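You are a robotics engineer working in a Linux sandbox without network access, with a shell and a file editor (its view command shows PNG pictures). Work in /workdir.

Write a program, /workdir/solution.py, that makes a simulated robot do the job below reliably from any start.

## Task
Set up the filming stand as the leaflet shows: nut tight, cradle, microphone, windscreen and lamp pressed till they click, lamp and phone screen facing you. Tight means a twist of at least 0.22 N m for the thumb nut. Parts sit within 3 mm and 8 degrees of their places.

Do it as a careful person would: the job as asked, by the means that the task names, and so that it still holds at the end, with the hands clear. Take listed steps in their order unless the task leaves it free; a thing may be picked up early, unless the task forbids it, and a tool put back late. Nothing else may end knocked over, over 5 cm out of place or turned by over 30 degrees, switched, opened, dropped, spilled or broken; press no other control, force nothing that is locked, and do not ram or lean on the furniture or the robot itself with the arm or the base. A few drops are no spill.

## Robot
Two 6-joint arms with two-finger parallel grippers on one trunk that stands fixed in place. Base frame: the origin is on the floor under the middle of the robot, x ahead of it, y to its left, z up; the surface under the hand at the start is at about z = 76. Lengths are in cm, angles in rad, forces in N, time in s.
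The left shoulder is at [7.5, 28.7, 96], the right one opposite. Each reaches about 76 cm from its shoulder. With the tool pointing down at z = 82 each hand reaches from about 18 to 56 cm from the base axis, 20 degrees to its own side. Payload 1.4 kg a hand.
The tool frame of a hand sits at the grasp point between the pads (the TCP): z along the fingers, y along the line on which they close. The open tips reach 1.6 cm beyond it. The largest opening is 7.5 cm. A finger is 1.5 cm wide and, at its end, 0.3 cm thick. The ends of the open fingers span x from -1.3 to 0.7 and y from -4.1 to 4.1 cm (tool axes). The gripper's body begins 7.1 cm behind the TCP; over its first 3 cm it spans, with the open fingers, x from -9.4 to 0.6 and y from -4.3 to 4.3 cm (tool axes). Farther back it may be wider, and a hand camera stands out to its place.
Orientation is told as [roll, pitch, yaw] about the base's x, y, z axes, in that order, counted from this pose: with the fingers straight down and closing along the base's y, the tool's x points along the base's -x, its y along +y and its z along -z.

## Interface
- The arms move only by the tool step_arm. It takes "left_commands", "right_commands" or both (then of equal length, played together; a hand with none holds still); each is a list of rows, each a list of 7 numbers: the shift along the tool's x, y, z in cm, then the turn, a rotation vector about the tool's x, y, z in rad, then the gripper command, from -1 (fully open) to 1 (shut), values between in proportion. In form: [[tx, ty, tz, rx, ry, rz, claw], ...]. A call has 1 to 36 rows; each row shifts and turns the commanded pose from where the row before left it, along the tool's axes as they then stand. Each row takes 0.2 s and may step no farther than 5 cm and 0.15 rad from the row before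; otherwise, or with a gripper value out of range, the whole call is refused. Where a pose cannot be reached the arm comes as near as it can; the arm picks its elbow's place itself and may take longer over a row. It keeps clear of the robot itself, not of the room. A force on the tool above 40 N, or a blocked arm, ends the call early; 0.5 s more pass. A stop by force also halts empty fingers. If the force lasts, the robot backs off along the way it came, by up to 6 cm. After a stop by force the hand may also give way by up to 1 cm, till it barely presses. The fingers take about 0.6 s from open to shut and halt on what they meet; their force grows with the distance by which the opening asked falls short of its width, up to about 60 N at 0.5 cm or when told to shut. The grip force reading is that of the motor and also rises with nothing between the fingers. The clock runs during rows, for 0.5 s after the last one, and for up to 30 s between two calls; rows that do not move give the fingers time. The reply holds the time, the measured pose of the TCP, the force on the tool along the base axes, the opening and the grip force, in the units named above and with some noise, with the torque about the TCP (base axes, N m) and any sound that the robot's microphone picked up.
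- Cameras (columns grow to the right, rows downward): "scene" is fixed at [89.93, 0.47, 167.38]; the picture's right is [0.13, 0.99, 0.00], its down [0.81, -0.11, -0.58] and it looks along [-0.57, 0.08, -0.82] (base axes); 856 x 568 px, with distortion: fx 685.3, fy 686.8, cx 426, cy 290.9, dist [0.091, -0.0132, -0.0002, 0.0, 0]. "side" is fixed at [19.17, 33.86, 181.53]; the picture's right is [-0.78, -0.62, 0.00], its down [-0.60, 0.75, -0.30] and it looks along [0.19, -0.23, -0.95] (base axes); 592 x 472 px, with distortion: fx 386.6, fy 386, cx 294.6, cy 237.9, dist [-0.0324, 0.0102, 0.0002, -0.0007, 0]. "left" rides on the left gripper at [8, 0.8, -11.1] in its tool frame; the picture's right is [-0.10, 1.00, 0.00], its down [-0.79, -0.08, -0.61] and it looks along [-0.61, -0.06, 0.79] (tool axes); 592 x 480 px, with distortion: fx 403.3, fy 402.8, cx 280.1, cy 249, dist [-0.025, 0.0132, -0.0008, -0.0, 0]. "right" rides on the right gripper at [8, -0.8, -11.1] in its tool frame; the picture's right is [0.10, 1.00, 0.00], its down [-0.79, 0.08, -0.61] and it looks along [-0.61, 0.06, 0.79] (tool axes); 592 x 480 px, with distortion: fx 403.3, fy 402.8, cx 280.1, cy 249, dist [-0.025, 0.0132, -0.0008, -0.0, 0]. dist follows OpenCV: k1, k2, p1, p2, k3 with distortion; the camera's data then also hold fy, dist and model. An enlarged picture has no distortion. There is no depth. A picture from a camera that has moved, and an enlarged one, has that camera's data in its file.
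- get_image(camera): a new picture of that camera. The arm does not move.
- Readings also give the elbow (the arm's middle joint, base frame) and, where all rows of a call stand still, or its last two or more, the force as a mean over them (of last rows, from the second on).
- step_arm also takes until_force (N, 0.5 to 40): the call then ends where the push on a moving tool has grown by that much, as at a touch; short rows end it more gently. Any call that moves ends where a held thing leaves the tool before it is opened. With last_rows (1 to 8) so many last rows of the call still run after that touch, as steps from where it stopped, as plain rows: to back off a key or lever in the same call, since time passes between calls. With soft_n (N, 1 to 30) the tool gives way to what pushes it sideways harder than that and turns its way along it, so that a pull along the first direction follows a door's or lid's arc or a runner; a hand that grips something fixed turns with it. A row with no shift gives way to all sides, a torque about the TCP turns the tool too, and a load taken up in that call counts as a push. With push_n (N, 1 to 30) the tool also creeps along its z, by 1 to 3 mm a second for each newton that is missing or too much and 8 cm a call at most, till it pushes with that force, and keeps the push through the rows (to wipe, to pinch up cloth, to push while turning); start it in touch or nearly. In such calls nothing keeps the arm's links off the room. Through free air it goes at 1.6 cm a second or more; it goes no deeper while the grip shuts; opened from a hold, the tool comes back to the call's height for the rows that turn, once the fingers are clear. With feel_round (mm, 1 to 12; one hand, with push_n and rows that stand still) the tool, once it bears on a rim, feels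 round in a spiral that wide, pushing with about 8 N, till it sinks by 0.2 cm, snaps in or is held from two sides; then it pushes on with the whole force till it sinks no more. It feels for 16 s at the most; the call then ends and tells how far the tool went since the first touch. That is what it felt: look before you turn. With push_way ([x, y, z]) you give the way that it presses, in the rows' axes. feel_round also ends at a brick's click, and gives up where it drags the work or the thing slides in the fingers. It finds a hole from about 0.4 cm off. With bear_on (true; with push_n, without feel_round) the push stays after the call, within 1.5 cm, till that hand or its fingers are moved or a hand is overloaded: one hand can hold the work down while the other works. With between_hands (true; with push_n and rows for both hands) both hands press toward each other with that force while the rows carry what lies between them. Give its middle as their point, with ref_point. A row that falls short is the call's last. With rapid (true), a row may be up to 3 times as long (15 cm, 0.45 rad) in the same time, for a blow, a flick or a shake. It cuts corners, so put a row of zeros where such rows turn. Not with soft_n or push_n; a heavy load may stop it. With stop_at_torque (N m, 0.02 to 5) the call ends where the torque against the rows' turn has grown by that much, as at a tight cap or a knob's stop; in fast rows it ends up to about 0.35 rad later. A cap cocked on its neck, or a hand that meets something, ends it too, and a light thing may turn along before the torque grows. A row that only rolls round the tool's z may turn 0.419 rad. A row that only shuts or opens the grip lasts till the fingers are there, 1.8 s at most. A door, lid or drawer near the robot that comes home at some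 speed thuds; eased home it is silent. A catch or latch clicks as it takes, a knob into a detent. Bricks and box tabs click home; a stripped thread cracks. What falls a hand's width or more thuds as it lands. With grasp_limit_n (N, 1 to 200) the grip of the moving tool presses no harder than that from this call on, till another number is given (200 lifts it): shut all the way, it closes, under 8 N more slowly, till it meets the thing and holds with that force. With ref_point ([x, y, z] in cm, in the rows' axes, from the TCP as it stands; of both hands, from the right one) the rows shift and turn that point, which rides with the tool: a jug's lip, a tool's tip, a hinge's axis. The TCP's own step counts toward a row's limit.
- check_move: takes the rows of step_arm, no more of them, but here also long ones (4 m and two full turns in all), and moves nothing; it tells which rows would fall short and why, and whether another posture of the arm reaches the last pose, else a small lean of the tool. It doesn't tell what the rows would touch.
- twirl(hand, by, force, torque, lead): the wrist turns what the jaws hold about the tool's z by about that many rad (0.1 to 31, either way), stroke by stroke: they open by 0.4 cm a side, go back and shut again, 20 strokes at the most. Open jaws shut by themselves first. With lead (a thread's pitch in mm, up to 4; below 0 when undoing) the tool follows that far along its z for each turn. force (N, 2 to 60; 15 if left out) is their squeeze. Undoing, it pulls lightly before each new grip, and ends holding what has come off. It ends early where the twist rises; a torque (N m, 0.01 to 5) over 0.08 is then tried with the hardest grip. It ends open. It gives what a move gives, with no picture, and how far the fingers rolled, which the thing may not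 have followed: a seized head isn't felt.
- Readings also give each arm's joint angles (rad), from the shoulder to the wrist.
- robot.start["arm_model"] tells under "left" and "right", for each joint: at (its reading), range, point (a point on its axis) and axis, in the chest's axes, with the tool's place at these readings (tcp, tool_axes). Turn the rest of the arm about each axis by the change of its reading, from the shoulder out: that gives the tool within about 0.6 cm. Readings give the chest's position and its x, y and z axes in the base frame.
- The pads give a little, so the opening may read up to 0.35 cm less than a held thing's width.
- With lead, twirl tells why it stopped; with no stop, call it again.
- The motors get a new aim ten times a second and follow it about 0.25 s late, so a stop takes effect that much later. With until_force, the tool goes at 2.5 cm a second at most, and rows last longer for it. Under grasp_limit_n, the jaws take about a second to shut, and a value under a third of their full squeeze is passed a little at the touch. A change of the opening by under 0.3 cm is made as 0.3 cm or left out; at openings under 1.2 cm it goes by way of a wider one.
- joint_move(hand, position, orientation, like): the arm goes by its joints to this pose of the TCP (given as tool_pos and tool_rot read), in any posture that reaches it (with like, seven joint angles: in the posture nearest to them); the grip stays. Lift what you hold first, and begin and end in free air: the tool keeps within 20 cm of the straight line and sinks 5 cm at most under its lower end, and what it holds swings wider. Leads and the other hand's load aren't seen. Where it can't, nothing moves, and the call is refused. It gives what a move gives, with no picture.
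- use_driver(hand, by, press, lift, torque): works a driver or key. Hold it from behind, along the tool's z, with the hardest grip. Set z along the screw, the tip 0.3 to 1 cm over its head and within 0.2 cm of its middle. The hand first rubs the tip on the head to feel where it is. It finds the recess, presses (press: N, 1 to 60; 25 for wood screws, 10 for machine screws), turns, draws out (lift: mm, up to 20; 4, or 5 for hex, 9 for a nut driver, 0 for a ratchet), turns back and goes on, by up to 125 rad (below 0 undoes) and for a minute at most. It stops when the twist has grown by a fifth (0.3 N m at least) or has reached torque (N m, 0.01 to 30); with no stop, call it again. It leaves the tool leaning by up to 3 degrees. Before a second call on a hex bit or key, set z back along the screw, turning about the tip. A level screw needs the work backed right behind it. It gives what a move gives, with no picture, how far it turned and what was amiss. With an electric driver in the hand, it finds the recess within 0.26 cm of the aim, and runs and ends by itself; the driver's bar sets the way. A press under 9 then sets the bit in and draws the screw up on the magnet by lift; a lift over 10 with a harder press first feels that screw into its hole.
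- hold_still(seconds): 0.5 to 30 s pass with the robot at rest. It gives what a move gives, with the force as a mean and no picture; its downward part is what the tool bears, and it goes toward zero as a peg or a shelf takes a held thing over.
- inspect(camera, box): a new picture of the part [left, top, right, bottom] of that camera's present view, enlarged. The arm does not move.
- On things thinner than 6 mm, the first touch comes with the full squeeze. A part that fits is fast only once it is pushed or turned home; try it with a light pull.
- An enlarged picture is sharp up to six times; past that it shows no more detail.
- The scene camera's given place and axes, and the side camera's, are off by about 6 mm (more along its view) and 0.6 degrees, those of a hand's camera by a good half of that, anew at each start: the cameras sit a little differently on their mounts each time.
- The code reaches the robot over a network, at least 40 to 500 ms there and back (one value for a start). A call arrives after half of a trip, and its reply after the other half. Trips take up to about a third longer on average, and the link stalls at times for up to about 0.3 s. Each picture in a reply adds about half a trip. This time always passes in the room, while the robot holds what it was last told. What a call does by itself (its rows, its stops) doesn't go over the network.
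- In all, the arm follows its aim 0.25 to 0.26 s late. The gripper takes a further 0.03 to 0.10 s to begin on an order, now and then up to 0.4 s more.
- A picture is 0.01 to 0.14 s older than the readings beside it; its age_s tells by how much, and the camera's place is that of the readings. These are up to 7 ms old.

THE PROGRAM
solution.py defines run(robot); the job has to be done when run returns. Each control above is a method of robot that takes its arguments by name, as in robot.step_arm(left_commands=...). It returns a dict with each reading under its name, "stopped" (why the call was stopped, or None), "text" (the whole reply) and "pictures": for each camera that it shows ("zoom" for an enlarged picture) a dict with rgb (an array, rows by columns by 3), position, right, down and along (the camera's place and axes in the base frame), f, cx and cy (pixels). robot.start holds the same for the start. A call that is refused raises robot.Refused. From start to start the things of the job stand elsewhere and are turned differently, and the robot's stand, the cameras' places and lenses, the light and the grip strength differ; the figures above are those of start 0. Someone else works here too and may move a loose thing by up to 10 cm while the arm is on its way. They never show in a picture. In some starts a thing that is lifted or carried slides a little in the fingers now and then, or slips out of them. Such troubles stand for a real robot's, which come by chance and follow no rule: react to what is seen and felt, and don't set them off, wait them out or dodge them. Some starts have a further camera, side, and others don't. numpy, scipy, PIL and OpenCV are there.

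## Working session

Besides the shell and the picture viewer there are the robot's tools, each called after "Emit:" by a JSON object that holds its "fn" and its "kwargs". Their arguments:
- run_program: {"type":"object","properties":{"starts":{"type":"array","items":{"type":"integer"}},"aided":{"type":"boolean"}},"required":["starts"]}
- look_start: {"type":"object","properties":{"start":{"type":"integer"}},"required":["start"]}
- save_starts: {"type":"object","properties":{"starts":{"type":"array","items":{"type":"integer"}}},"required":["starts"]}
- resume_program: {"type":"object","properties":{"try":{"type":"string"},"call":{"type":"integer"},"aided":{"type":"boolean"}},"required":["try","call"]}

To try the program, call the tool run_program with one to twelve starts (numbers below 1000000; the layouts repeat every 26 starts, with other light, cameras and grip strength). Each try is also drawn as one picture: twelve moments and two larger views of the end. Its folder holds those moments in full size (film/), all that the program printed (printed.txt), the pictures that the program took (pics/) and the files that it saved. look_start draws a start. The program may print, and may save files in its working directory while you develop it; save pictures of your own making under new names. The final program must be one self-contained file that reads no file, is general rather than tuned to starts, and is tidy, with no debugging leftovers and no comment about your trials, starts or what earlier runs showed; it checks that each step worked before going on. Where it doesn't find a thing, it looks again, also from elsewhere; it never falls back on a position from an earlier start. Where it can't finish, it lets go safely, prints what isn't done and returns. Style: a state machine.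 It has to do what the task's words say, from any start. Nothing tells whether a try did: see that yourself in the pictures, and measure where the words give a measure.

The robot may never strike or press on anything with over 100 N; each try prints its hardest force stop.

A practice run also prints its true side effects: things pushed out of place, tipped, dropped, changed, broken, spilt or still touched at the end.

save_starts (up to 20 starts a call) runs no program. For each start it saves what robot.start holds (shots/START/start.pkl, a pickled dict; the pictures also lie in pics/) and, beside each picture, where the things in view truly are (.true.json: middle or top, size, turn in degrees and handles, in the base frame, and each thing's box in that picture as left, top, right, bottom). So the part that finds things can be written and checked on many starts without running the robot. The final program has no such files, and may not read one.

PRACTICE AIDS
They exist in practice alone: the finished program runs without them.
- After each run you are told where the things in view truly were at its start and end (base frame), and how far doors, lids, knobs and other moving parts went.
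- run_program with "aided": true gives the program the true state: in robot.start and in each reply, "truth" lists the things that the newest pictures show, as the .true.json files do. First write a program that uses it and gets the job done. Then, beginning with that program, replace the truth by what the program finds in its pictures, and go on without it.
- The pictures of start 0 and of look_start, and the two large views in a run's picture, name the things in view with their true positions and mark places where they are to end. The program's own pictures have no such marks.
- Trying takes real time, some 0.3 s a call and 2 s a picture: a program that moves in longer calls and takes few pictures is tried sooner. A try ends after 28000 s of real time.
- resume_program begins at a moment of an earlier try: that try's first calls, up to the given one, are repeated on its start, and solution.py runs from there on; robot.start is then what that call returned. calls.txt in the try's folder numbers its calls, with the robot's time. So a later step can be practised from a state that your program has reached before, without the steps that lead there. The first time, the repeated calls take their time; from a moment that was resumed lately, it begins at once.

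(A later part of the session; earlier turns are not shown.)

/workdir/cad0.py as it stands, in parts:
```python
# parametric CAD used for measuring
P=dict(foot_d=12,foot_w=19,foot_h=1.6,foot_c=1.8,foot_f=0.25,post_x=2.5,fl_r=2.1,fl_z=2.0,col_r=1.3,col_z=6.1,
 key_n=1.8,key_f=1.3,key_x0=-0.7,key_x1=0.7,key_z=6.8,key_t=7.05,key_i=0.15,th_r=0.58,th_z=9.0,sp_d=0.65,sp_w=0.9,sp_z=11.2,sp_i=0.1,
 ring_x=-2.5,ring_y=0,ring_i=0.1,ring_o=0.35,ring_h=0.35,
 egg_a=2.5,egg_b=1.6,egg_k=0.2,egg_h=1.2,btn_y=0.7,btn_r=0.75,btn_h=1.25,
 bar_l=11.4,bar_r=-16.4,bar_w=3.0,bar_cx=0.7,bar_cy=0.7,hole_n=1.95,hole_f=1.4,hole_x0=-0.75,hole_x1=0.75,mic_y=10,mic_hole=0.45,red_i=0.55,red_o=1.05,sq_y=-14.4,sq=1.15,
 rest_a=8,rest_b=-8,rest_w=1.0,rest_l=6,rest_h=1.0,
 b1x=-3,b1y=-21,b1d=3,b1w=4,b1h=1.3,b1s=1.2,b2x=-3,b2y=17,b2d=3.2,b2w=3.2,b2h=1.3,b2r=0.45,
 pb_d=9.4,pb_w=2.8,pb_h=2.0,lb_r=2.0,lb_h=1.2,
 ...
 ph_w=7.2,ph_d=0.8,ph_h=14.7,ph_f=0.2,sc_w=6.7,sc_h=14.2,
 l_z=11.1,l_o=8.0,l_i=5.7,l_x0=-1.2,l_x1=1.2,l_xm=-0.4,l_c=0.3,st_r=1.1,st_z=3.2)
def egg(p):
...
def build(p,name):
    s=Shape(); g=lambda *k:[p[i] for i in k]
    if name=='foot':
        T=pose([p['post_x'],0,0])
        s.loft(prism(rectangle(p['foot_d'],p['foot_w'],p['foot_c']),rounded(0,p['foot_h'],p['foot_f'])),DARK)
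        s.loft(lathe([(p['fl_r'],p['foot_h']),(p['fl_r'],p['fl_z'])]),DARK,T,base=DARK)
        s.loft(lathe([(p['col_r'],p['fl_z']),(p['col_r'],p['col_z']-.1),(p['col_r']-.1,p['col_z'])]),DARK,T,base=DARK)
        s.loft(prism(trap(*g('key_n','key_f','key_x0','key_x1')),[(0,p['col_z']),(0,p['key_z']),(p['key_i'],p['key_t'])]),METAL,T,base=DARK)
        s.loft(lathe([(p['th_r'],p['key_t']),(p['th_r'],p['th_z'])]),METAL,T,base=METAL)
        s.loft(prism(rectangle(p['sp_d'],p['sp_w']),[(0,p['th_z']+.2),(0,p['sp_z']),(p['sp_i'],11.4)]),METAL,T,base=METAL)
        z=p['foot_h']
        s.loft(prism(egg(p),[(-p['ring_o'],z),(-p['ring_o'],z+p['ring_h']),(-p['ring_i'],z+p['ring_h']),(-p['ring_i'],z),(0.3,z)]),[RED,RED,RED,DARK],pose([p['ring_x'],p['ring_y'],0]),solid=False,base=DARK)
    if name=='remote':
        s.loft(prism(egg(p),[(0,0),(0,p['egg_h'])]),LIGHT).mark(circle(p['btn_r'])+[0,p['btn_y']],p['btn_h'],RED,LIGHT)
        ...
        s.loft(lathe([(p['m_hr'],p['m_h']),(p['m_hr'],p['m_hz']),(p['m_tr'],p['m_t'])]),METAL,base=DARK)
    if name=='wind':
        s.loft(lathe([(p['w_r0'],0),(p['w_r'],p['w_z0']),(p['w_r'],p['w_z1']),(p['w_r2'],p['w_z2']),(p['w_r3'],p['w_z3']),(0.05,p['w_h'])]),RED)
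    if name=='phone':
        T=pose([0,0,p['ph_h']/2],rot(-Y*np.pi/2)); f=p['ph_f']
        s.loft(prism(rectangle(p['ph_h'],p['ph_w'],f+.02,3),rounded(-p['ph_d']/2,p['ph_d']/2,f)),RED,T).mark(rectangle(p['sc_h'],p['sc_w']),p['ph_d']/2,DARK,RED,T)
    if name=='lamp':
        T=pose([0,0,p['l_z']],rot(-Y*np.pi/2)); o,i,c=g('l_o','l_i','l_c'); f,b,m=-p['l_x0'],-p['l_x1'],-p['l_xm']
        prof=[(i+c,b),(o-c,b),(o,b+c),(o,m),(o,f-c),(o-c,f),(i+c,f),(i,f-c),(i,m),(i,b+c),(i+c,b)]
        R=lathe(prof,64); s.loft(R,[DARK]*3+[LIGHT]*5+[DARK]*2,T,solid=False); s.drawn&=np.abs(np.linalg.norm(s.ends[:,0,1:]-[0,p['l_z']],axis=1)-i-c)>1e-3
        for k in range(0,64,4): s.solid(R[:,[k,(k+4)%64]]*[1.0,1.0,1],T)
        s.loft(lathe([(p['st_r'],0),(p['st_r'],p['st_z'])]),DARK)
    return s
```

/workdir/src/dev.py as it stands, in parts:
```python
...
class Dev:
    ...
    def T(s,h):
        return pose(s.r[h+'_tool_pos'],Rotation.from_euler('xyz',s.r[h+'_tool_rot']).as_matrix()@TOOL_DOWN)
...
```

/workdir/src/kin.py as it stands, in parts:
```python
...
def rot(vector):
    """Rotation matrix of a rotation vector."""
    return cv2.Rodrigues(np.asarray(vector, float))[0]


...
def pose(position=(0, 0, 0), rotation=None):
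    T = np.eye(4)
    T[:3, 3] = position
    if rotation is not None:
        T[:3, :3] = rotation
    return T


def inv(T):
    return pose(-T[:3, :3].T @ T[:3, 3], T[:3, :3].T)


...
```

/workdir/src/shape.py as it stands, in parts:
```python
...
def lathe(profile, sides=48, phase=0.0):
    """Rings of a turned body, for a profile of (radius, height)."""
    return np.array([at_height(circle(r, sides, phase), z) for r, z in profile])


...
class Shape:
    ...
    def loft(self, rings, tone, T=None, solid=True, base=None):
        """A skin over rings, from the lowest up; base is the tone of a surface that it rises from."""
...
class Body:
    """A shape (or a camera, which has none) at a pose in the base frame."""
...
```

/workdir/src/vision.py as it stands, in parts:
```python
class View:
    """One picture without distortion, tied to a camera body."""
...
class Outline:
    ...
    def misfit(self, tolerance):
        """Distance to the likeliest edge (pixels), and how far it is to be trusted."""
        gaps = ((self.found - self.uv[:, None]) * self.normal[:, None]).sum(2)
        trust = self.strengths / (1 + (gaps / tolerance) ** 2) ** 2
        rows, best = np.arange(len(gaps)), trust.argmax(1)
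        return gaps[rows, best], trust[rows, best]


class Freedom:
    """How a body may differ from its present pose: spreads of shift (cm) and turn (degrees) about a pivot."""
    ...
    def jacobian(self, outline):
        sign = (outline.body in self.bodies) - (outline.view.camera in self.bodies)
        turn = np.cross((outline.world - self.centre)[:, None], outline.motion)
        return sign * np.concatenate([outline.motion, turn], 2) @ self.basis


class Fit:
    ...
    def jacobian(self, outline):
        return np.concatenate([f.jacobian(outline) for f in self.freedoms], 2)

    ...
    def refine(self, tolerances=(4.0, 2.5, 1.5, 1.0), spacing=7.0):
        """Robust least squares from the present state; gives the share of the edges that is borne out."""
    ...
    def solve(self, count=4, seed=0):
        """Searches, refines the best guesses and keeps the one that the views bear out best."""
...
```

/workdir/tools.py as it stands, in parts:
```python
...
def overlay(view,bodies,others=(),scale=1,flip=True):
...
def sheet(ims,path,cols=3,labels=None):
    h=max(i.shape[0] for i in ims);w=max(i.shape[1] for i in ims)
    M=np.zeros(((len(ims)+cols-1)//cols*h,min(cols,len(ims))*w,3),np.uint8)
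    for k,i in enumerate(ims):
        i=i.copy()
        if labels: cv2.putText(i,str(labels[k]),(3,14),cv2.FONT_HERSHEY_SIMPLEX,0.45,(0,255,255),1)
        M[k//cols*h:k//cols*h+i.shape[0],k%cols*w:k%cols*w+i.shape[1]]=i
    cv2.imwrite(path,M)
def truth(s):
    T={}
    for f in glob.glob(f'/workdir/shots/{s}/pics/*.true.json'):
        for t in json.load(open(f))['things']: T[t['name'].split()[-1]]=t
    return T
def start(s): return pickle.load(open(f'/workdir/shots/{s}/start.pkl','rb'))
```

Emit:
{"fn": "run_program", "kwargs": {"starts": [1,12,13], "aided": true}}

```text
start 1: the program ran to its end; ended at 213 s after 147 calls; force stops 0; side effects: none; picture: runs/010_start1/film.png
truly, at the start (base frame, cm): shutter remote middle [38.5, -27.2, 77.5], turned -168.0 degrees; cross bar middle [30.0, 4.0, 78.4], turned -90.0 degrees; pink phone middle [49.5, -27.0, 84.2], turned 0.0 degrees; thumb nut middle [44.1, -19.3, 77.6], turned 135.0 degrees; phone cradle middle [30.4, -26.4, 77.7], turned -86.0 degrees; microphone middle [45.0, 27.9, 77.9], turned 15.0 degrees; foam windscreen middle [31.0, 31.3, 78.9], turned -55.0 degrees; small ring lamp middle [49.0, 35.0, 87.6], turned -90.0 degrees; filming stand work board middle [42.0, 5.0, 78.0], turned -90.0 degrees; filming stand foot middle [47.0, 5.0, 82.6], turned -90.0 degrees
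truly, at the end (base frame, cm): shutter remote middle [38.5, -27.2, 77.5], turned -168.0 degrees; cross bar middle [30.0, 4.0, 78.4], turned -90.0 degrees; pink phone middle [49.5, -27.0, 84.2], turned 0.0 degrees; thumb nut middle [44.1, -19.3, 77.6], turned 135.0 degrees; phone cradle middle [30.4, -26.4, 77.7], turned -86.0 degrees; microphone middle [45.0, 27.9, 77.9], turned 15.0 degrees; foam windscreen middle [31.0, 31.3, 78.9], turned -55.0 degrees; small ring lamp middle [49.0, 35.0, 87.6], turned -90.0 degrees; dragon t-shirt middle [40.4, -70.4, 80.1], its own corners (two of the hem, then the upper outer ends) [[26.9, -66.0, 76.2], [40.5, -68.6, 76.1], [31.9, -78.0, 76.3], [33.5, -62.6, 76.1]], the middle of its top edge [54.4, -71.3, 76.9], 13% lying open
2, 0.0] w 7.51 
 t 142.2 pos [38.58, 0.35, 91.11] off [-0.01  0.12 -0.45] [0.2 0.7 0.6] F [1.9, -2.1, 0.2] M [-0.01, 0.04, 0.07] w 7.51 
pre t 148.7 pos [38.16, 11.61, 93.09] off [-0.05 -0.06 -0.26] [0.5 0.4 0.5] F [1.8, -1.6, 0.0] M [0.05, -0.01, 0.03] w 7.51 
 t 150.0 pos [37.83, 12.5, 92.7] off [-0.05  0.01 -0.25] [0.4 0.5 0.5] F [2.7, -0.8, 0.6] M [0.06, 0.01, 0.02] w 7.51 
 t 152.4 pos [44.83, 6.09, 91.19] off [0.09 0.31 0.14] [ 0.2 -0.4  0.7] F [-0.5, 0.6, -0.7] M [0.03, -0.07, 0.02] w 7.51 
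 t 156.3 pos [34.75, 9.19, 91.56] off [ 0.06  0.04 -0.15] [ 0.4  0.7 -0.4] F [2.4, -0.7, 0.7] M [0.02, 0.03, 0.0] w 7.51 
pre t 162.5 pos [39.65, 0.42, 94.98] off [-0.11  0.18  0.06] [-0.5  0.2  0. ] F [-1.5, 2.0, -0.9] M [-0.03, 0.02, -0.05] w 7.51 
 t 163.7 pos [39.56, 0.88, 94.11] off [-0.15 -0.13 -0.66] [0.2 0.7 0. ] F [1.2, -2.5, 0.4] M [-0.03, 0.02, -0.02] w 7.51 
 t 169.0 pos [38.77, 3.82, 91.73] off [-0.39  0.16  0.2 ] [ 0.5 -0.   0.2] F [-2.8, 1.1, -0.1] M [0.02, 0.02, 0.07] w 7.51 
 t 175.0 pos [43.85, 7.3, 91.46] off [-0.12  0.03  0.3 ] [-0.2 -0.8  0.2] F [-1.8, 1.0, -0.5] M [-0.01, -0.01, 0.01] w 7.51 
pre t 181.3 pos [39.54, 4.12, 94.33] off [-0.1   0.05 -0.38] [ 0.3  0.7 -0.2] F [1.5, -2.8, 0.2] M [0.02, 0.04, -0.01] w 7.51 
 t 182.6 pos [39.86, 3.36, 95.73] off [-0.16  0.19  0.25] [-0.5 -0.4 -0.1] F [-2.0, 1.0, -1.5] M [-0.02, 0.03, -0.05] w 7.51 
 t 185.3 pos [44.99, 4.14, 93.37] off [-0.27 -0.03  0.28] [-0.1 -0.9  0.1] F [-3.0, 1.4, -0.6] M [-0.01, -0.02, 0.0] w 7.51 
 t 189.2 pos [37.5, 5.79, 93.62] off [-0.01  0.01 -0.32] [0.1 0.7 0.7] F [2.1, -2.8, 0.8] M [-0.02, 0.04, 0.01] w 7.51 
pre t 191.8 pos [42.07, 6.37, 91.32] off [-0.19  0.04  0.17] [-0.  -0.7  0.1] F [-2.6, 1.4, -0.6] M [-0.01, -0.03, 0.04] w 7.51 
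 t 193.1 pos [42.32, 6.58, 91.98] off [-0.15  0.05  0.05] [ 0.1 -0.6  0.2] F [-2.3, 1.4, -1.1] M [0.01, -0.01, 0.02] w 7.51 
 t 198.5 pos [36.11, 0.51, 92.17] off [-0.08 -0.01 -0.55] [ 0.4  0.8 -0. ] F [0.7, -0.8, -0.2] M [-0.02, 0.07, -0.04] w 7.51 
 t 200.7 pos [35.51, -2.14, 92.28] off [-0.14 -0.01  0.23] [ 0.1 -0.7 -0.4] F [-1.3, 2.9, -0.1] M [-0.03, -0.02, -0.01] w 7.51 
pre t 204.4 pos [37.21, 3.2, 93.46] off [-0.2   0.04 -0.96] [1.2 0.4 0.3] F [-0.7, 0.4, -1.0] M [0.02, -0.05, 0.02] w 7.51 
 t 205.6 pos [37.47, 2.85, 94.47] off [-0.03  0.15 -0.26] [ 0.4 -0.4  0. ] F [-2.3, 0.9, -0.8] M [0.01, -0.05, 0.01] w 7.51 
 t 208.2 pos [39.6, -0.9, 90.59] off [-0.13  0.01 -0.5 ] [0.2 0.6 0.4] F [2.6, -1.8, 0.0] M [0.03, 0.04, -0.01] w 7.51

start 12: the program ran to its end; ended at 263 s after 148 calls; force stops 0; side effects: none; picture: runs/010_start12/film.png
truly, at the start (base frame, cm): shutter remote middle [53.4, -31.9, 77.5], turned -12.0 degrees; cross bar middle [30.0, 4.0, 78.4], turned -90.0 degrees; pink phone middle [49.5, -27.0, 84.2], turned 0.0 degrees; thumb nut middle [43.3, -20.1, 77.6], turned -139.0 degrees; phone cradle middle [28.3, -22.3, 77.7], turned 110.0 degrees; microphone middle [33.4, 27.5, 77.9], turned 167.0 degrees; foam windscreen middle [39.0, 28.5, 78.9], turned 164.0 degrees; small ring lamp middle [49.0, 35.0, 87.6], turned -90.0 degrees; filming stand work board middle [42.0, 5.0, 78.0], turned -90.0 degrees; filming stand foot middle [47.0, 5.0, 82.6], turned -90.0 degrees
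truly, at the end (base frame, cm): shutter remote middle [53.4, -31.9, 77.5], turned -12.0 degrees; cross bar middle [30.0, 4.0, 78.4], turned -90.0 degrees; pink phone middle [49.5, -27.0, 84.2], turned 0.0 degrees; thumb nut middle [43.3, -20.1, 77.6], turned -139.0 degrees; phone cradle middle [28.3, -22.3, 77.7], turned 110.0 degrees; microphone middle [33.4, 27.5, 77.9], turned 167.0 degrees; foam windscreen middle [39.0, 28.5, 78.9], turned 164.0 degrees; small ring lamp middle [49.0, 35.0, 87.6], turned -90.0 degrees
] F [-3.0, 2.0, -1.6] M [-0.01, -0.02, 0.01] w 7.5 
 t 175.7 pos [39.92, 7.8, 92.63] off [ 0.03  0.04 -0.41] [0.6 0.3 0.2] F [0.1, -1.5, 0.6] M [0.01, -0.01, 0.01] w 7.5 
pre t 179.8 pos [42.82, 2.82, 94.89] off [0.03 0.19 0.33] [-0.6 -0.1 -0.2] F [-2.1, 3.0, -0.9] M [-0.02, 0.02, -0.02] w 7.5 
 t 181.5 pos [42.11, 2.79, 93.72] off [ 0.04  0.18 -0.5 ] [ 0.3  1.1 -0.2] F [2.5, -1.8, -0.2] M [0.03, 0.07, -0.02] w 7.5 
 t 187.7 pos [44.07, 9.0, 94.26] off [-0.03  0.01  0.34] [-0.1 -0.6  0. ] F [-3.2, 1.3, -1.1] M [-0.01, -0.05, 0.0] w 7.5 
 t 196.4 pos [46.46, 6.89, 91.29] off [-0.14 -0.14 -0.43] [-0.3  0.8 -0.6] F [2.0, -0.2, 1.0] M [0.02, -0.01, 0.01] w 7.5 
pre t 203.7 pos [41.32, 8.32, 93.26] off [ 0.14  0.34 -0.34] [0.6 0.5 1. ] F [2.4, -1.7, 0.8] M [0.03, 0.06, 0.03] w 7.5 
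 t 205.4 pos [41.62, 8.41, 93.21] off [-0.06  0.07  0.06] [0.4 0.1 0.5] F [1.8, -1.1, 0.8] M [0.05, 0.02, 0.02] w 7.5 
 t 209.4 pos [41.08, 11.58, 94.95] off [-0.15  0.13 -0.78] [0.5 0.8 0.4] F [0.1, 0.4, -1.2] M [0.02, -0.03, 0.02] w 7.5 
 t 214.4 pos [39.85, 6.93, 94.5] off [0.04 0.14 0.31] [-0.7 -0.3 -0.3] F [-2.2, 1.8, -0.9] M [-0.02, 0.01, -0.03] w 7.5 
pre t 217.5 pos [36.92, 6.57, 92.83] off [-0.    0.07 -0.18] [-0.3  0.9  0.4] F [1.6, -0.6, 0.8] M [0.0, 0.03, 0.02] w 7.5 
 t 219.5 pos [36.2, 8.43, 92.13] off [-0.09 -0.02 -0.21] [0.2 0.5 0.2] F [1.5, -1.3, 0.1] M [0.02, 0.05, 0.03] w 7.5 
 t 223.9 pos [38.66, 5.03, 94.0] off [-0.12  0.04  0.31] [-0.4 -0.4 -0.5] F [-2.9, 1.1, -0.9] M [-0.04, -0.02, -0.03] w 7.5 
 t 228.9 pos [43.92, 8.33, 93.05] off [-0.15  0.17 -0.42] [0.8 0.8 0.6] F [0.8, -1.3, 1.1] M [0.03, 0.0, -0.01] w 7.5 
pre t 231.0 pos [44.51, 11.63, 93.86] off [-0.21 -0.12  0.25] [-0.7 -0.1  0.2] F [-3.5, 0.9, -1.1] M [-0.03, -0.05, -0.02] w 7.5 
 t 232.8 pos [45.0, 11.53, 93.83] off [-0.2  -0.15  0.3 ] [-0.8 -0.3  0.2] F [-2.9, 1.1, -1.0] M [0.0, 0.0, 0.02] w 7.5 
 t 242.2 pos [45.24, 3.32, 91.65] off [-0.13  0.02  0.51] [-0.6 -0.2 -0.2] F [-1.6, 1.1, 0.7] M [0.01, 0.0, -0.07] w 7.5 
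 t 248.0 pos [40.96, 6.79, 91.52] off [-0.1   0.04 -0.36] [0.  0.9 0.8] F [1.4, -1.4, 0.8] M [0.01, 0.02, 0.0] w 7.5 
pre t 251.9 pos [39.56, 4.39, 91.92] off [-0.05  0.17  0.21] [-0.5 -0.3 -0.1] F [-2.4, 1.8, -0.8] M [-0.02, 0.0, -0.02] w 7.5 
 t 253.6 pos [38.69, 3.64, 91.96] off [-0.1   0.13 -0.13] [-0.2  0.2 -0.2] F [-1.2, 1.0, -1.0] M [-0.02, 0.0, -0.02] w 7.5 
 t 257.2 pos [47.62, 4.37, 92.27] off [-0.12  0.08  0.43] [-0.3 -1.   0.4] F [-2.8, 2.0, -1.4] M [0.0, -0.04, 0.02] w 7.5

start 13: the program ran to its end; ended at 281 s after 147 calls; force stops 0; side effects: none; picture: runs/010_start13/film.png
truly, at the start (base frame, cm): shutter remote middle [38.5, -24.1, 77.5], turned 124.0 degrees; cross bar middle [30.0, 9.0, 78.4], turned -90.0 degrees; pink phone middle [49.5, -22.0, 84.2], turned 0.0 degrees; thumb nut middle [45.5, -4.9, 77.6], turned 159.0 degrees; phone cradle middle [54.7, -3.8, 77.7], turned -9.0 degrees; microphone middle [43.3, 25.2, 77.9], turned -129.0 degrees; foam windscreen middle [27.9, 39.1, 78.9], turned 116.0 degrees; small ring lamp middle [49.0, 40.0, 87.6], turned -90.0 degrees; filming stand work board middle [42.0, 10.0, 78.0], turned -90.0 degrees; filming stand foot middle [47.0, 10.0, 82.6], turned -90.0 degrees; leaflet middle [72.0, 10.0, 89.3], turned -90.0 degrees
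truly, at the end (base frame, cm): shutter remote middle [38.5, -24.1, 77.5], turned 124.0 degrees; cross bar middle [30.0, 9.0, 78.4], turned -90.0 degrees; pink phone middle [49.5, -22.0, 84.2], turned 0.0 degrees; thumb nut middle [45.5, -4.9, 77.6], turned 159.0 degrees; phone cradle middle [54.7, -3.8, 77.7], turned -9.0 degrees; microphone middle [43.3, 25.2, 77.9], turned -129.0 degrees; foam windscreen middle [27.9, 39.1, 78.9], turned 116.0 degrees; small ring lamp middle [49.0, 40.0, 87.6], turned -90.0 degrees; dragon t-shirt middle [40.4, -65.4, 80.1], its own corners (two of the hem, then the upper outer ends) [[26.9, -61.0, 76.2], [40.5, -63.6, 76.1], [31.9, -73.0, 76.3], [33.5, -57.6, 76.1]], the middle of its top edge [54.4, -66.3, 76.9], 13% lying open; filming stand work board middle [42.0, 10.0, 78.0], turned -90.0 degrees; filming stand foot middle [47.0, 10.0, 82.6], turned -90.0 degrees
.02] w 7.49 
 t 201.8 pos [37.27, 11.07, 93.19] off [ 0.    0.04 -0.15] [-0.1  0.9  0.5] F [1.7, -1.1, 0.3] M [0.03, -0.02, 0.0] w 7.49 
pre t 206.4 pos [40.8, 19.98, 92.23] off [ 0.   0.1 -0.2] [0.8 0.7 0.4] F [1.6, -0.5, 0.7] M [0.05, 0.06, 0.0] w 7.49 
 t 208.5 pos [40.73, 18.79, 92.58] off [ 0.05  0.22 -0.1 ] [0.3 0.5 0.1] F [1.8, 0.5, -0.4] M [-0.02, 0.0, 0.01] w 7.49 
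 t 214.9 pos [42.55, 4.56, 91.51] off [-0.11  0.16  0.26] [-0.8  0.1  0.1] F [-1.2, 1.2, -0.6] M [0.0, 0.04, -0.06] w 7.49 
 t 218.7 pos [40.48, 3.98, 93.75] off [-0.07 -0.02  0.3 ] [-0.2 -0.7  0.1] F [-3.8, 3.6, -2.7] M [0.02, -0.02, 0.04] w 7.49 
pre t 226.0 pos [41.01, 12.16, 89.91] off [-0.01 -0.09 -0.33] [0.4 0.4 0.3] F [1.7, -0.9, -0.7] M [0.01, 0.0, -0.01] w 7.49 
 t 228.2 pos [40.43, 12.77, 90.85] off [ 0.25 -0.28 -0.24] [ 0.  -0.3  0.4] F [2.3, -1.3, -0.4] M [0.0, 0.0, -0.02] w 7.49 
 t 232.2 pos [38.57, 11.99, 92.14] off [ 0.18 -0.08 -0.19] [ 0.6 -0.2 -0.4] F [1.8, -2.0, 1.7] M [0.02, -0.07, -0.01] w 7.49 
 t 234.7 pos [38.32, 10.85, 92.6] off [-0.08  0.18 -0.21] [ 0.   0.2 -0.2] F [0.7, 0.3, -0.4] M [0.02, 0.02, -0.04] w 7.49 
pre t 239.0 pos [43.34, 7.84, 91.98] off [-0.12  0.13  0.29] [ 0.2 -0.4 -0.6] F [-3.0, 2.6, -0.4] M [0.0, -0.04, -0.04] w 7.49 
 t 241.2 pos [44.37, 6.65, 93.09] off [0.21 0.25 0.35] [ 0.  -0.7 -0.1] F [-1.7, 1.9, -1.4] M [-0.02, -0.02, 0.02] w 7.49 
 t 245.5 pos [46.05, 7.17, 93.43] off [ 0.15 -0.08 -0.58] [ 0.8  0.1 -0.6] F [2.3, -1.1, -0.3] M [0.05, -0.03, -0.04] w 7.49 
 t 248.9 pos [41.1, 2.68, 92.03] off [ 0.    0.02 -0.51] [-0.   1.1  0.3] F [2.3, -1.3, -0.6] M [-0.03, 0.05, 0.0] w 7.49 
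pre t 253.0 pos [41.14, 7.82, 92.68] off [-0.08  0.1  -0.57] [1.  0.6 0. ] F [-0.1, -0.3, -1.2] M [-0.02, -0.03, 0.04] w 7.49 
 t 255.2 pos [41.69, 7.51, 93.67] off [0.01 0.   0.19] [ 0.2 -0.4  0.1] F [-2.0, 0.9, -1.0] M [0.02, -0.04, 0.03] w 7.49 
 t 262.1 pos [44.56, 11.07, 92.77] off [-0.21 -0.01  0.3 ] [ 0.2 -0.2  0.2] F [-3.1, 1.5, -1.2] M [0.01, -0.03, 0.04] w 7.49 
 t 264.8 pos [44.9, 12.75, 92.36] off [ 0.05 -0.12 -0.19] [0.7 0.3 0. ] F [2.2, -0.7, 0.4] M [0.03, 0.04, 0.02] w 7.49 
pre t 268.8 pos [42.9, 8.84, 90.51] off [-0.    0.02  0.41] [-0.7 -0.4  0. ] F [-2.3, 0.9, 0.1] M [-0.02, -0.01, -0.03] w 7.49 
 t 271.1 pos [42.3, 8.79, 90.46] off [ 0.19 -0.19 -0.62] [-0.2  0.4  0. ] F [3.5, -3.0, 1.4] M [-0.05, -0.03, -0.01] w 7.49 
 t 275.2 pos [39.95, 10.18, 92.94] off [-0.08 -0.16 -0.45] [ 0.4  0.5 -0.4] F [1.5, -0.3, 1.0] M [-0.03, -0.02, -0.03] w 7.49
```

```bash
cd /workdir; cat > cadfit.py <<'E'
exec(open('tools.py').read()); exec(open('cad0.py').read())
if os.path.exists('cad.json'): P.update(json.load(open('cad.json')))
NAMES=['foot','bar','board','phone','lamp','remote','nut','cradle','mic','wind']
S={n:build(P,n) for n in NAMES}
def world(s,S):
    t=truth(s);b=np.array([*t['board']['centre'][:2],76.9]); yaw=lambda a:rot(Z*np.radians(a)); xy=lambda n:np.array([*t[n]['centre'][:2],76.9])
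    B=dict(board=pose(b),foot=pose(b+[5,0,0]),bar=pose(b+[-12,0,1]),phone=pose(b+[7.5,-32,0],yaw(90)),lamp=pose(b+[7,30,1.2]),
      nut=pose(xy('nut')),wind=pose(xy('windscreen')),remote=pose(xy('remote'),yaw(t['remote']['yaw']+90)))
    B['cradle']=pose(xy('cradle')+[0,0,.8],yaw(t['cradle']['yaw']+90)@rot(Y*np.pi/2))@pose([0,0,-1.15])
    B['mic']=pose(xy('microphone')+[0,0,1.05],yaw(t['microphone']['yaw'])@rot(Y*np.pi/2))@pose([0,0,-2.65])
    return {n:Body(n,S[n],T) for n,T in B.items()}
def shots(run):
    L=pickle.load(open(run+'/log.pkl','rb')); out=[]; scene=None
    for e in L:
        if e['cam']=='scene':
            if scene is None: scene=dict(tag='scene',views=[View(e['pic'])],e=e); out.append(scene)
            else: scene['views'].append(View(e['pic'],scene['views'][0].camera))
        elif e['box'] is None: out.append(dict(tag=e['tag'],views=[View(e['pic'])],e=e))
        else: out[-1]['views'].append(View(e['pic'],out[-1]['views'][0].camera))
    for s in out: s['cam']=s['views'][0].camera; s['nom']=s['cam'].T.copy()
    return out
E
cat > t3.py <<'E'
exec(open('cadfit.py').read())
s=12;B=world(s,S);sh=shots('runs/010_start12')
d=start(s); v0=View(d['pictures']['scene'],sh[0]['cam']); bs=list(B.values())
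F=Fit([(v0,x) for x in bs],[Freedom(v0.camera,0.6,0.6)],bs); print(F.solve(),F.state)
V=sh[0]['views']
F=Fit([(v,x) for v in V for x in bs],[Freedom(v0.camera,0.1,0.1)],bs); print(F.refine((6,4,2,1)),F.state)
sheet([cv2.resize(overlay(V[k],bs,flip=False),None,fx=.7,fy=.7,interpolation=cv2.INTER_AREA) for k in [0,1,2,3,4,5,6,7,8,10,11,13]],'v/a.png')
E
python3 t3.py
```

```text
0.5546296570278926 [ 0.44  0.67 -1.14  0.44 -0.29 -0.13]
0.3055722581293931 [-1.59  1.66  4.16 -0.63 -2.78  1.  ]
```

View /workdir/v/a.png

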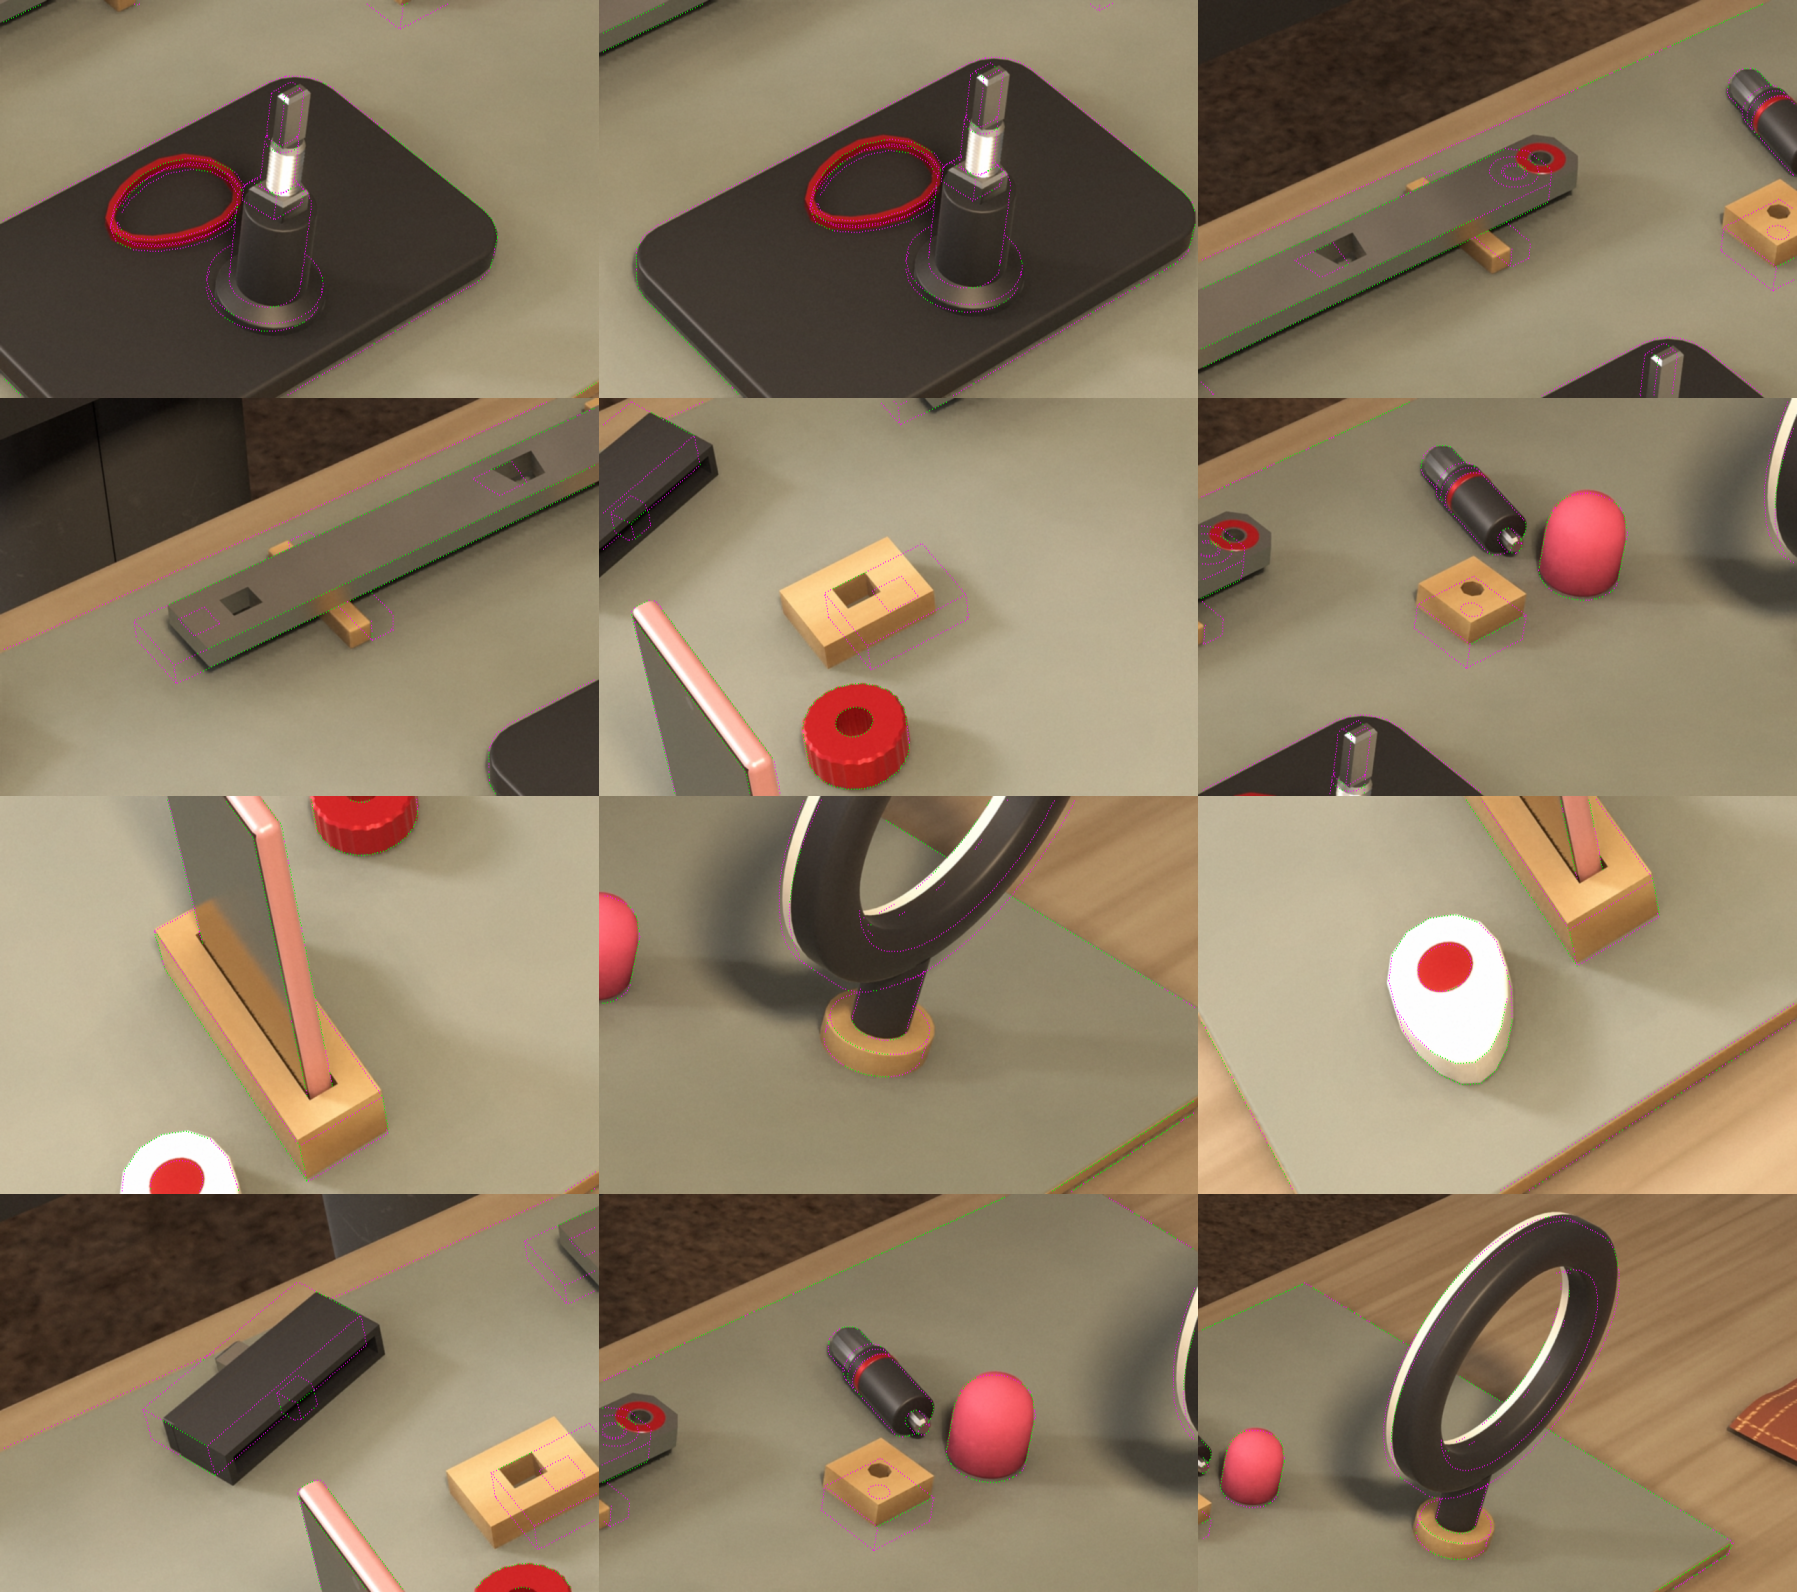

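```bash
cd /workdir; python3 - <<'E'
s=open('cad0.py').read()
s=s.replace("bar_l=11.4,bar_r=-16.4","bar_l=11.9,bar_r=-15.9").replace("mic_y=10,","mic_y=10.5,").replace("sq_y=-14.4","sq_y=-13.5").replace("rest_a=8,rest_b=-8","rest_a=7,rest_b=-9").replace("b1x=-3,b1y=-21","b1x=-4,b1y=-22").replace("b2x=-3,b2y=17","b2x=-4,b2y=18").replace("b2d=3.2,b2w=3.2","b2d=3.0,b2w=3.0").replace("b1d=3,b1w=4,","b1d=3,b1w=4.4,")
s=s.replace("s.loft(lathe([(p['fl_r'],p['foot_h']),(p['fl_r'],p['fl_z'])]),DARK,T,base=DARK)","s.loft(lathe([(p['fl_r'],p['foot_h']),(p['fl_r'],p['fl_z0']),(p['col_r'],p['fl_z'])]),DARK,T,base=DARK)").replace("fl_r=2.1,fl_z=2.0","fl_r=2.0,fl_z0=1.8,fl_z=2.2,ph_z=0.0,lamp_x=0.0")
s=s.replace("""prof=[(i+c,b),(o-c,b),(o,b+c),(o,m),(o,f-c),(o-c,f),(i+c,f),(i,f-c),(i,m),(i,b+c),(i+c,b)]""","""e=p['l_e'];k=.293;q=p['l_q']
        prof=[(i+e,b),(o-e,b),(o-k*e,b+k*e),(o,b+e),(o,m),(o-q,m+.01),(o-q,f-c),(o-q-k*c,f-k*c),(o-q-c,f),(i+q+c,f),(i+q+k*c,f-k*c),(i+q,f-c),(i+q,m+.01),(i,m),(i,b+e),(i+k*e,b+k*e),(i+e,b)]""")
s=s.replace("[DARK]*3+[LIGHT]*5+[DARK]*2,T,solid=False); s.drawn&=np.abs(np.linalg.norm(s.ends[:,0,1:]-[0,p['l_z']],axis=1)-i-c)>1e-3","[DARK]*5+[LIGHT]*7+[DARK]*4,T,solid=False); s.drawn=s.tones[:,0]!=s.tones[:,1]").replace("l_c=0.3","l_c=0.3,l_e=0.6,l_q=0.03").replace("l_x0=-1.2,l_x1=1.2,l_xm=-0.4","l_x0=-1.2,l_x1=1.1,l_xm=-0.5").replace("l_i=5.7","l_i=5.7")
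s=s.replace("s.loft(lathe([(p['st_r'],0),(p['st_r'],p['st_z'])]),DARK)","s.loft(lathe([(p['st_r'],0),(p['st_r'],p['st_z'])]),DARK,pose([p['lamp_x'],0,0]))")
open('cad0.py','w').write(s)
s=open('cadfit.py').read()
s=s.replace("bar=pose(b+[-12,0,1])","bar=pose(b+[-12,1,1])").replace("yaw(t['cradle']['yaw']+90)","yaw(t['cradle']['yaw']-90)")
s+='''
def bundle(groups,keys,tol,iters=2,damp=0.15):
    """groups: list of (pairs,freedoms,others,state); Schur-eliminates each group's poses."""
    global S
    D={}
    for k in keys:
        q=dict(P);q[k]+=1e-3
        for n in NAMES:
            if k in USES[n]: D[k,n]=(build(q,n).ends-S[n].ends)/1e-3
    H=np.eye(len(keys))/damp**2;g=np.zeros(len(keys));qs=[]
    for F in groups:
        for _,b in F.pairs: b.shape=S[b.name]
        qs.append(F.refine((tol,)*iters,7.0))
        if not qs[-1]: continue
        n=len(F.state);A=np.eye(n);Bm=np.zeros((n,len(keys)));a=-F.state.copy()
        for o in F.last:
            gaps,tr=o.misfit(tol);w=tr*o.weight/1.2**2
            Jp=np.einsum('ni,nij->nj',o.normal,F.jacobian(o))
            m=np.einsum('ni,nij->nj',o.normal,o.motion)@o.body.T[:3,:3]
            Jk=np.zeros((len(o),len(keys)))
            for j,k in enumerate(keys):
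                if (k,o.body.name) in D:
                    d=D[k,o.body.name][o.edge];Jk[:,j]=(m*(d[:,0]+(d[:,1]-d[:,0])*o.frac[:,None])).sum(1)
            A+=(Jp.T*w)@Jp;Bm+=(Jp.T*w)@Jk;a+=(Jp.T*w)@gaps;H+=(Jk.T*w)@Jk;g+=(Jk.T*w)@gaps
        H-=Bm.T@np.linalg.solve(A,Bm);g-=Bm.T@np.linalg.solve(A,a)
    d=np.linalg.solve(H,g)
    for k,x in zip(keys,d): P[k]+=x
    S={n:build(P,n) for n in NAMES}
    for F in groups:
        for b in F.others: b.shape=S.get(b.name,b.shape)
    json.dump(P,open('cad.json','w'))
    return np.mean(qs),dict(zip(keys,np.sqrt(np.diag(np.linalg.inv(H)))))
class Spy(dict):
    def __getitem__(s,k): s.used.add(k); return dict.__getitem__(s,k)
USES={}
for n in NAMES:
    sp=Spy(P);sp.used=set();build(sp,n);USES[n]=sp.used
def loose(B,seen=None):
    out=[]
    for n in ('remote','nut','cradle','mic','wind'): out.append(Freedom(B[n],[.04,.04,0.002 if n!='mic' else .03],[0.01,0.01,.5] if n!='mic' else [.3,.3,.5]))
    out.append(Freedom(B['phone'],[.03,.03,.001],.2)); out.append(Freedom(B['lamp'],[.02,.02,.001],.2))
    return out
'''
open('cadfit.py','w').write(s)
E
cat > t3.py <<'E'
exec(open('cadfit.py').read())
G=[]
for s in [1,12,13]:
    B=world(s,S);sh=shots(f'runs/010_start{s}');bs=list(B.values())
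    d=start(s); v0=View(d['pictures']['scene'],sh[0]['cam'])
    F=Fit([(v0,x) for x in bs],[Freedom(v0.camera,0.6,0.6)],bs); F.solve()
    G.append(Fit([(v,x) for v in sh[0]['views']+[v0] for x in bs],[Freedom(v0.camera,0.3,0.3)]+loose(B),bs))
    del sh
keys=[k for k in P if k not in ('ph_z','foot_d','foot_w','bar_w','ph_w','ph_h','l_o','cr_w','st_z','egg_a')]
for tol in (9,7,5,4,3,2,1.5,1.5):
    t0=time.time();q,sd=bundle(G,keys,tol,1);print(tol,q,time.time()-t0)
print({k:(round(P[k],2),round(sd[k],2)) if sd[k]>.03 else round(P[k],2) for k in keys}.__repr__().replace('np.float64','').replace("'",""))
E
python3 t3.py
```

```text
9 0.32530699146014985 1.7948212623596191
7 0.4561798292836709 1.7797091007232666
5 0.5056540471144348 1.7610697746276855
4 0.5316486795847607 1.7907540798187256
3 0.5469161236251591 1.736633062362671
2 0.5562020136291183 1.7127175331115723
1.5 0.559175785829455 1.788041114807129
1.5 0.5620504474982916 1.805706262588501
{foot_h: (1.42), foot_c: (1.8), foot_f: (0.18), post_x: (2.79), fl_r: (1.99), fl_z0: (1.82), fl_z: (2.2), lamp_x: (-0.01), col_r: (1.28), col_z: (6.15), key_n: (1.63), key_f: (1.18), key_x0: (-0.77), key_x1: (0.51), key_z: (6.76), key_t: (7.05), key_i: (0.22), th_r: (0.6), th_z: (8.99), sp_d: (0.55), sp_w: (1.01), sp_z: (11.26), sp_i: (0.1), ring_x: (-2.63), ring_y: (0.03), ring_i: (0.22), ring_o: (0.22), ring_h: (0.4), egg_b: (1.65), egg_k: (0.21), egg_h: (1.14), btn_y: (0.7), btn_r: (0.8), btn_h: (1.22), bar_l: (11.93), bar_r: (-15.9), bar_cx: (0.72), bar_cy: (0.62), hole_n: (2.03), hole_f: (1.26), hole_x0: (-0.77), hole_x1: (0.72), mic_y: (10.52), mic_hole: (0.44), red_i: (0.54), red_o: (1.06), sq_y: (-13.54), sq: (1.18), rest_a: (7.02), rest_b: (-9.01), rest_w: (0.94), rest_l: (5.93), rest_h: (1.08), b1x: (-4.01), b1y: (-22.0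), b1d: (3.21), b1w: (4.4), b1h: (1.21), b1s: (1.15), b2x: (-4.02), b2y: (18.03), b2d: (3.21), b2w: (3.21), b2h: (1.22), b2r: (0.47), pb_d: (9.2), pb_w: (2.8), pb_h: (2.21), lb_r: (2.18), lb_h: (1.17), nut_r: (1.74), nut_h: (1.54), nut_i: (0.62), nut_c: (0.13), cr_d: (1.59), cr_h: (3.15), cr_p: (0.96), cr_s: (1.12), cr_sw: (7.28), cr_sd: (0.92), cr_i: (0.09), m_r: (1.03), m_h: (4.02), m_p: (0.9), m_pr: (0.36), m_pc: (0.28), m_pz: (0.09), m_b0: (3.02), m_b1: (3.98), m_hr: (0.81), m_hz: (5.8), m_tr: (0.54), m_t: (6.21), w_r: (1.7), w_z1: ((2.21), (0.05)), w_r2: (1.55), w_z2: (3.11), w_r3: (1.09), w_z3: (3.78), w_h: ((4.0), (0.15)), w_r0: (1.49), w_z0: (0.32), ph_d: (0.76), ph_f: (0.24), sc_w: ((6.88), (0.03)), sc_h: ((13.87), (0.04)), l_z: (11.33), l_i: (5.61), l_x0: (-1.03), l_x1: (0.98), l_xm: (-0.39), l_c: (0.36), l_e: (0.32), l_q: (-0.0), st_r: (1.19)}
```

```bash
cd /workdir; cat > t4.py <<'E'
exec(open('cadfit.py').read())
P.update(ring_i=0.12,ring_o=0.4,post_x=2.8);S={n:build(P,n) for n in NAMES}
out={}
for run,s in [('006',1),('010',1),('010',12),('010',13)]:
    B=world(s,S);sh=shots(f'runs/{run}_start{s}');bs=list(B.values())
    qs=[];t0=time.time()
    for k,x in enumerate(sh):
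        if x['tag']=='scene': continue
        v=x['views'][0]
        F=Fit([(v,b) for b in bs],[Freedom(v.camera,0.7,3.0)],bs); q=F.solve()
        if q<0.3:
            F=Fit([(v,b) for b in bs],[Freedom(v.camera,1.0,4.0)],bs); q=F.solve(8,1)
        qs.append(q); out[run,s,k]=(v.camera.T.copy(),q)
        v.maps.clear()
    print(run,s,np.array(qs),(time.time()-t0)/len(qs))
pickle.dump(out,open('camfix.pkl','wb'))
E
python3 t4.py
```

```text
006 1 [0.48 0.49 0.61 0.58 0.53 0.57 0.59 0.61 0.55 0.46 0.6  0.52 0.53 0.56 0.58 0.59 0.69 0.67] 0.48848360114627415
010 1 [0.49 0.62 0.58 0.58 0.47 0.59 0.55 0.56 0.63 0.62 0.56 0.55 0.51 0.53 0.61 0.61 0.54 0.5  0.49 0.51 0.58 0.59 0.63 0.64 0.64 0.59 0.49 0.47 0.52 0.5  0.52 0.56 0.57
 0.62 0.52 0.54 0.55 0.57 0.57 0.51 0.51 0.56 0.6  0.59 0.61 0.54 0.52 0.58 0.57 0.6  0.58 0.4  0.42 0.59 0.54 0.58 0.58 0.57] 0.5290308697470303
010 12 [0.53 0.62 0.56 0.56 0.54 0.6  0.54 0.55 0.61 0.63 0.55 0.53 0.52 0.58 0.59 0.59 0.54 0.57 0.57 0.57 0.51 0.59 0.52 0.51 0.62 0.5  0.55 0.55 0.61 0.45 0.62 0.59 0.6
 0.44 0.61 0.5  0.5  0.52 0.43 0.61 0.59 0.51 0.49 0.46 0.46 0.57 0.5  0.49 0.5  0.51 0.53 0.5  0.51 0.5  0.43 0.54 0.52 0.57] 0.5181661392080372
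010 13 [0.56 0.59 0.43 0.45 0.61 0.65 0.6  0.6  0.63 0.53 0.67 0.68 0.58 0.64 0.53 0.54 0.69 0.66 0.52 0.52 0.61 0.41 0.64 0.64 0.59 0.63 0.66 0.67 0.68 0.56 0.55 0.52 0.52
 0.59 0.59 0.49 0.48 0.51 0.5  0.57 0.55 0.61 0.6  0.46 0.47 0.52 0.53 0.56 0.55 0.51 0.5  0.6  0.62 0.56 0.58 0.46 0.45 0.53] 0.5324830433418011
```

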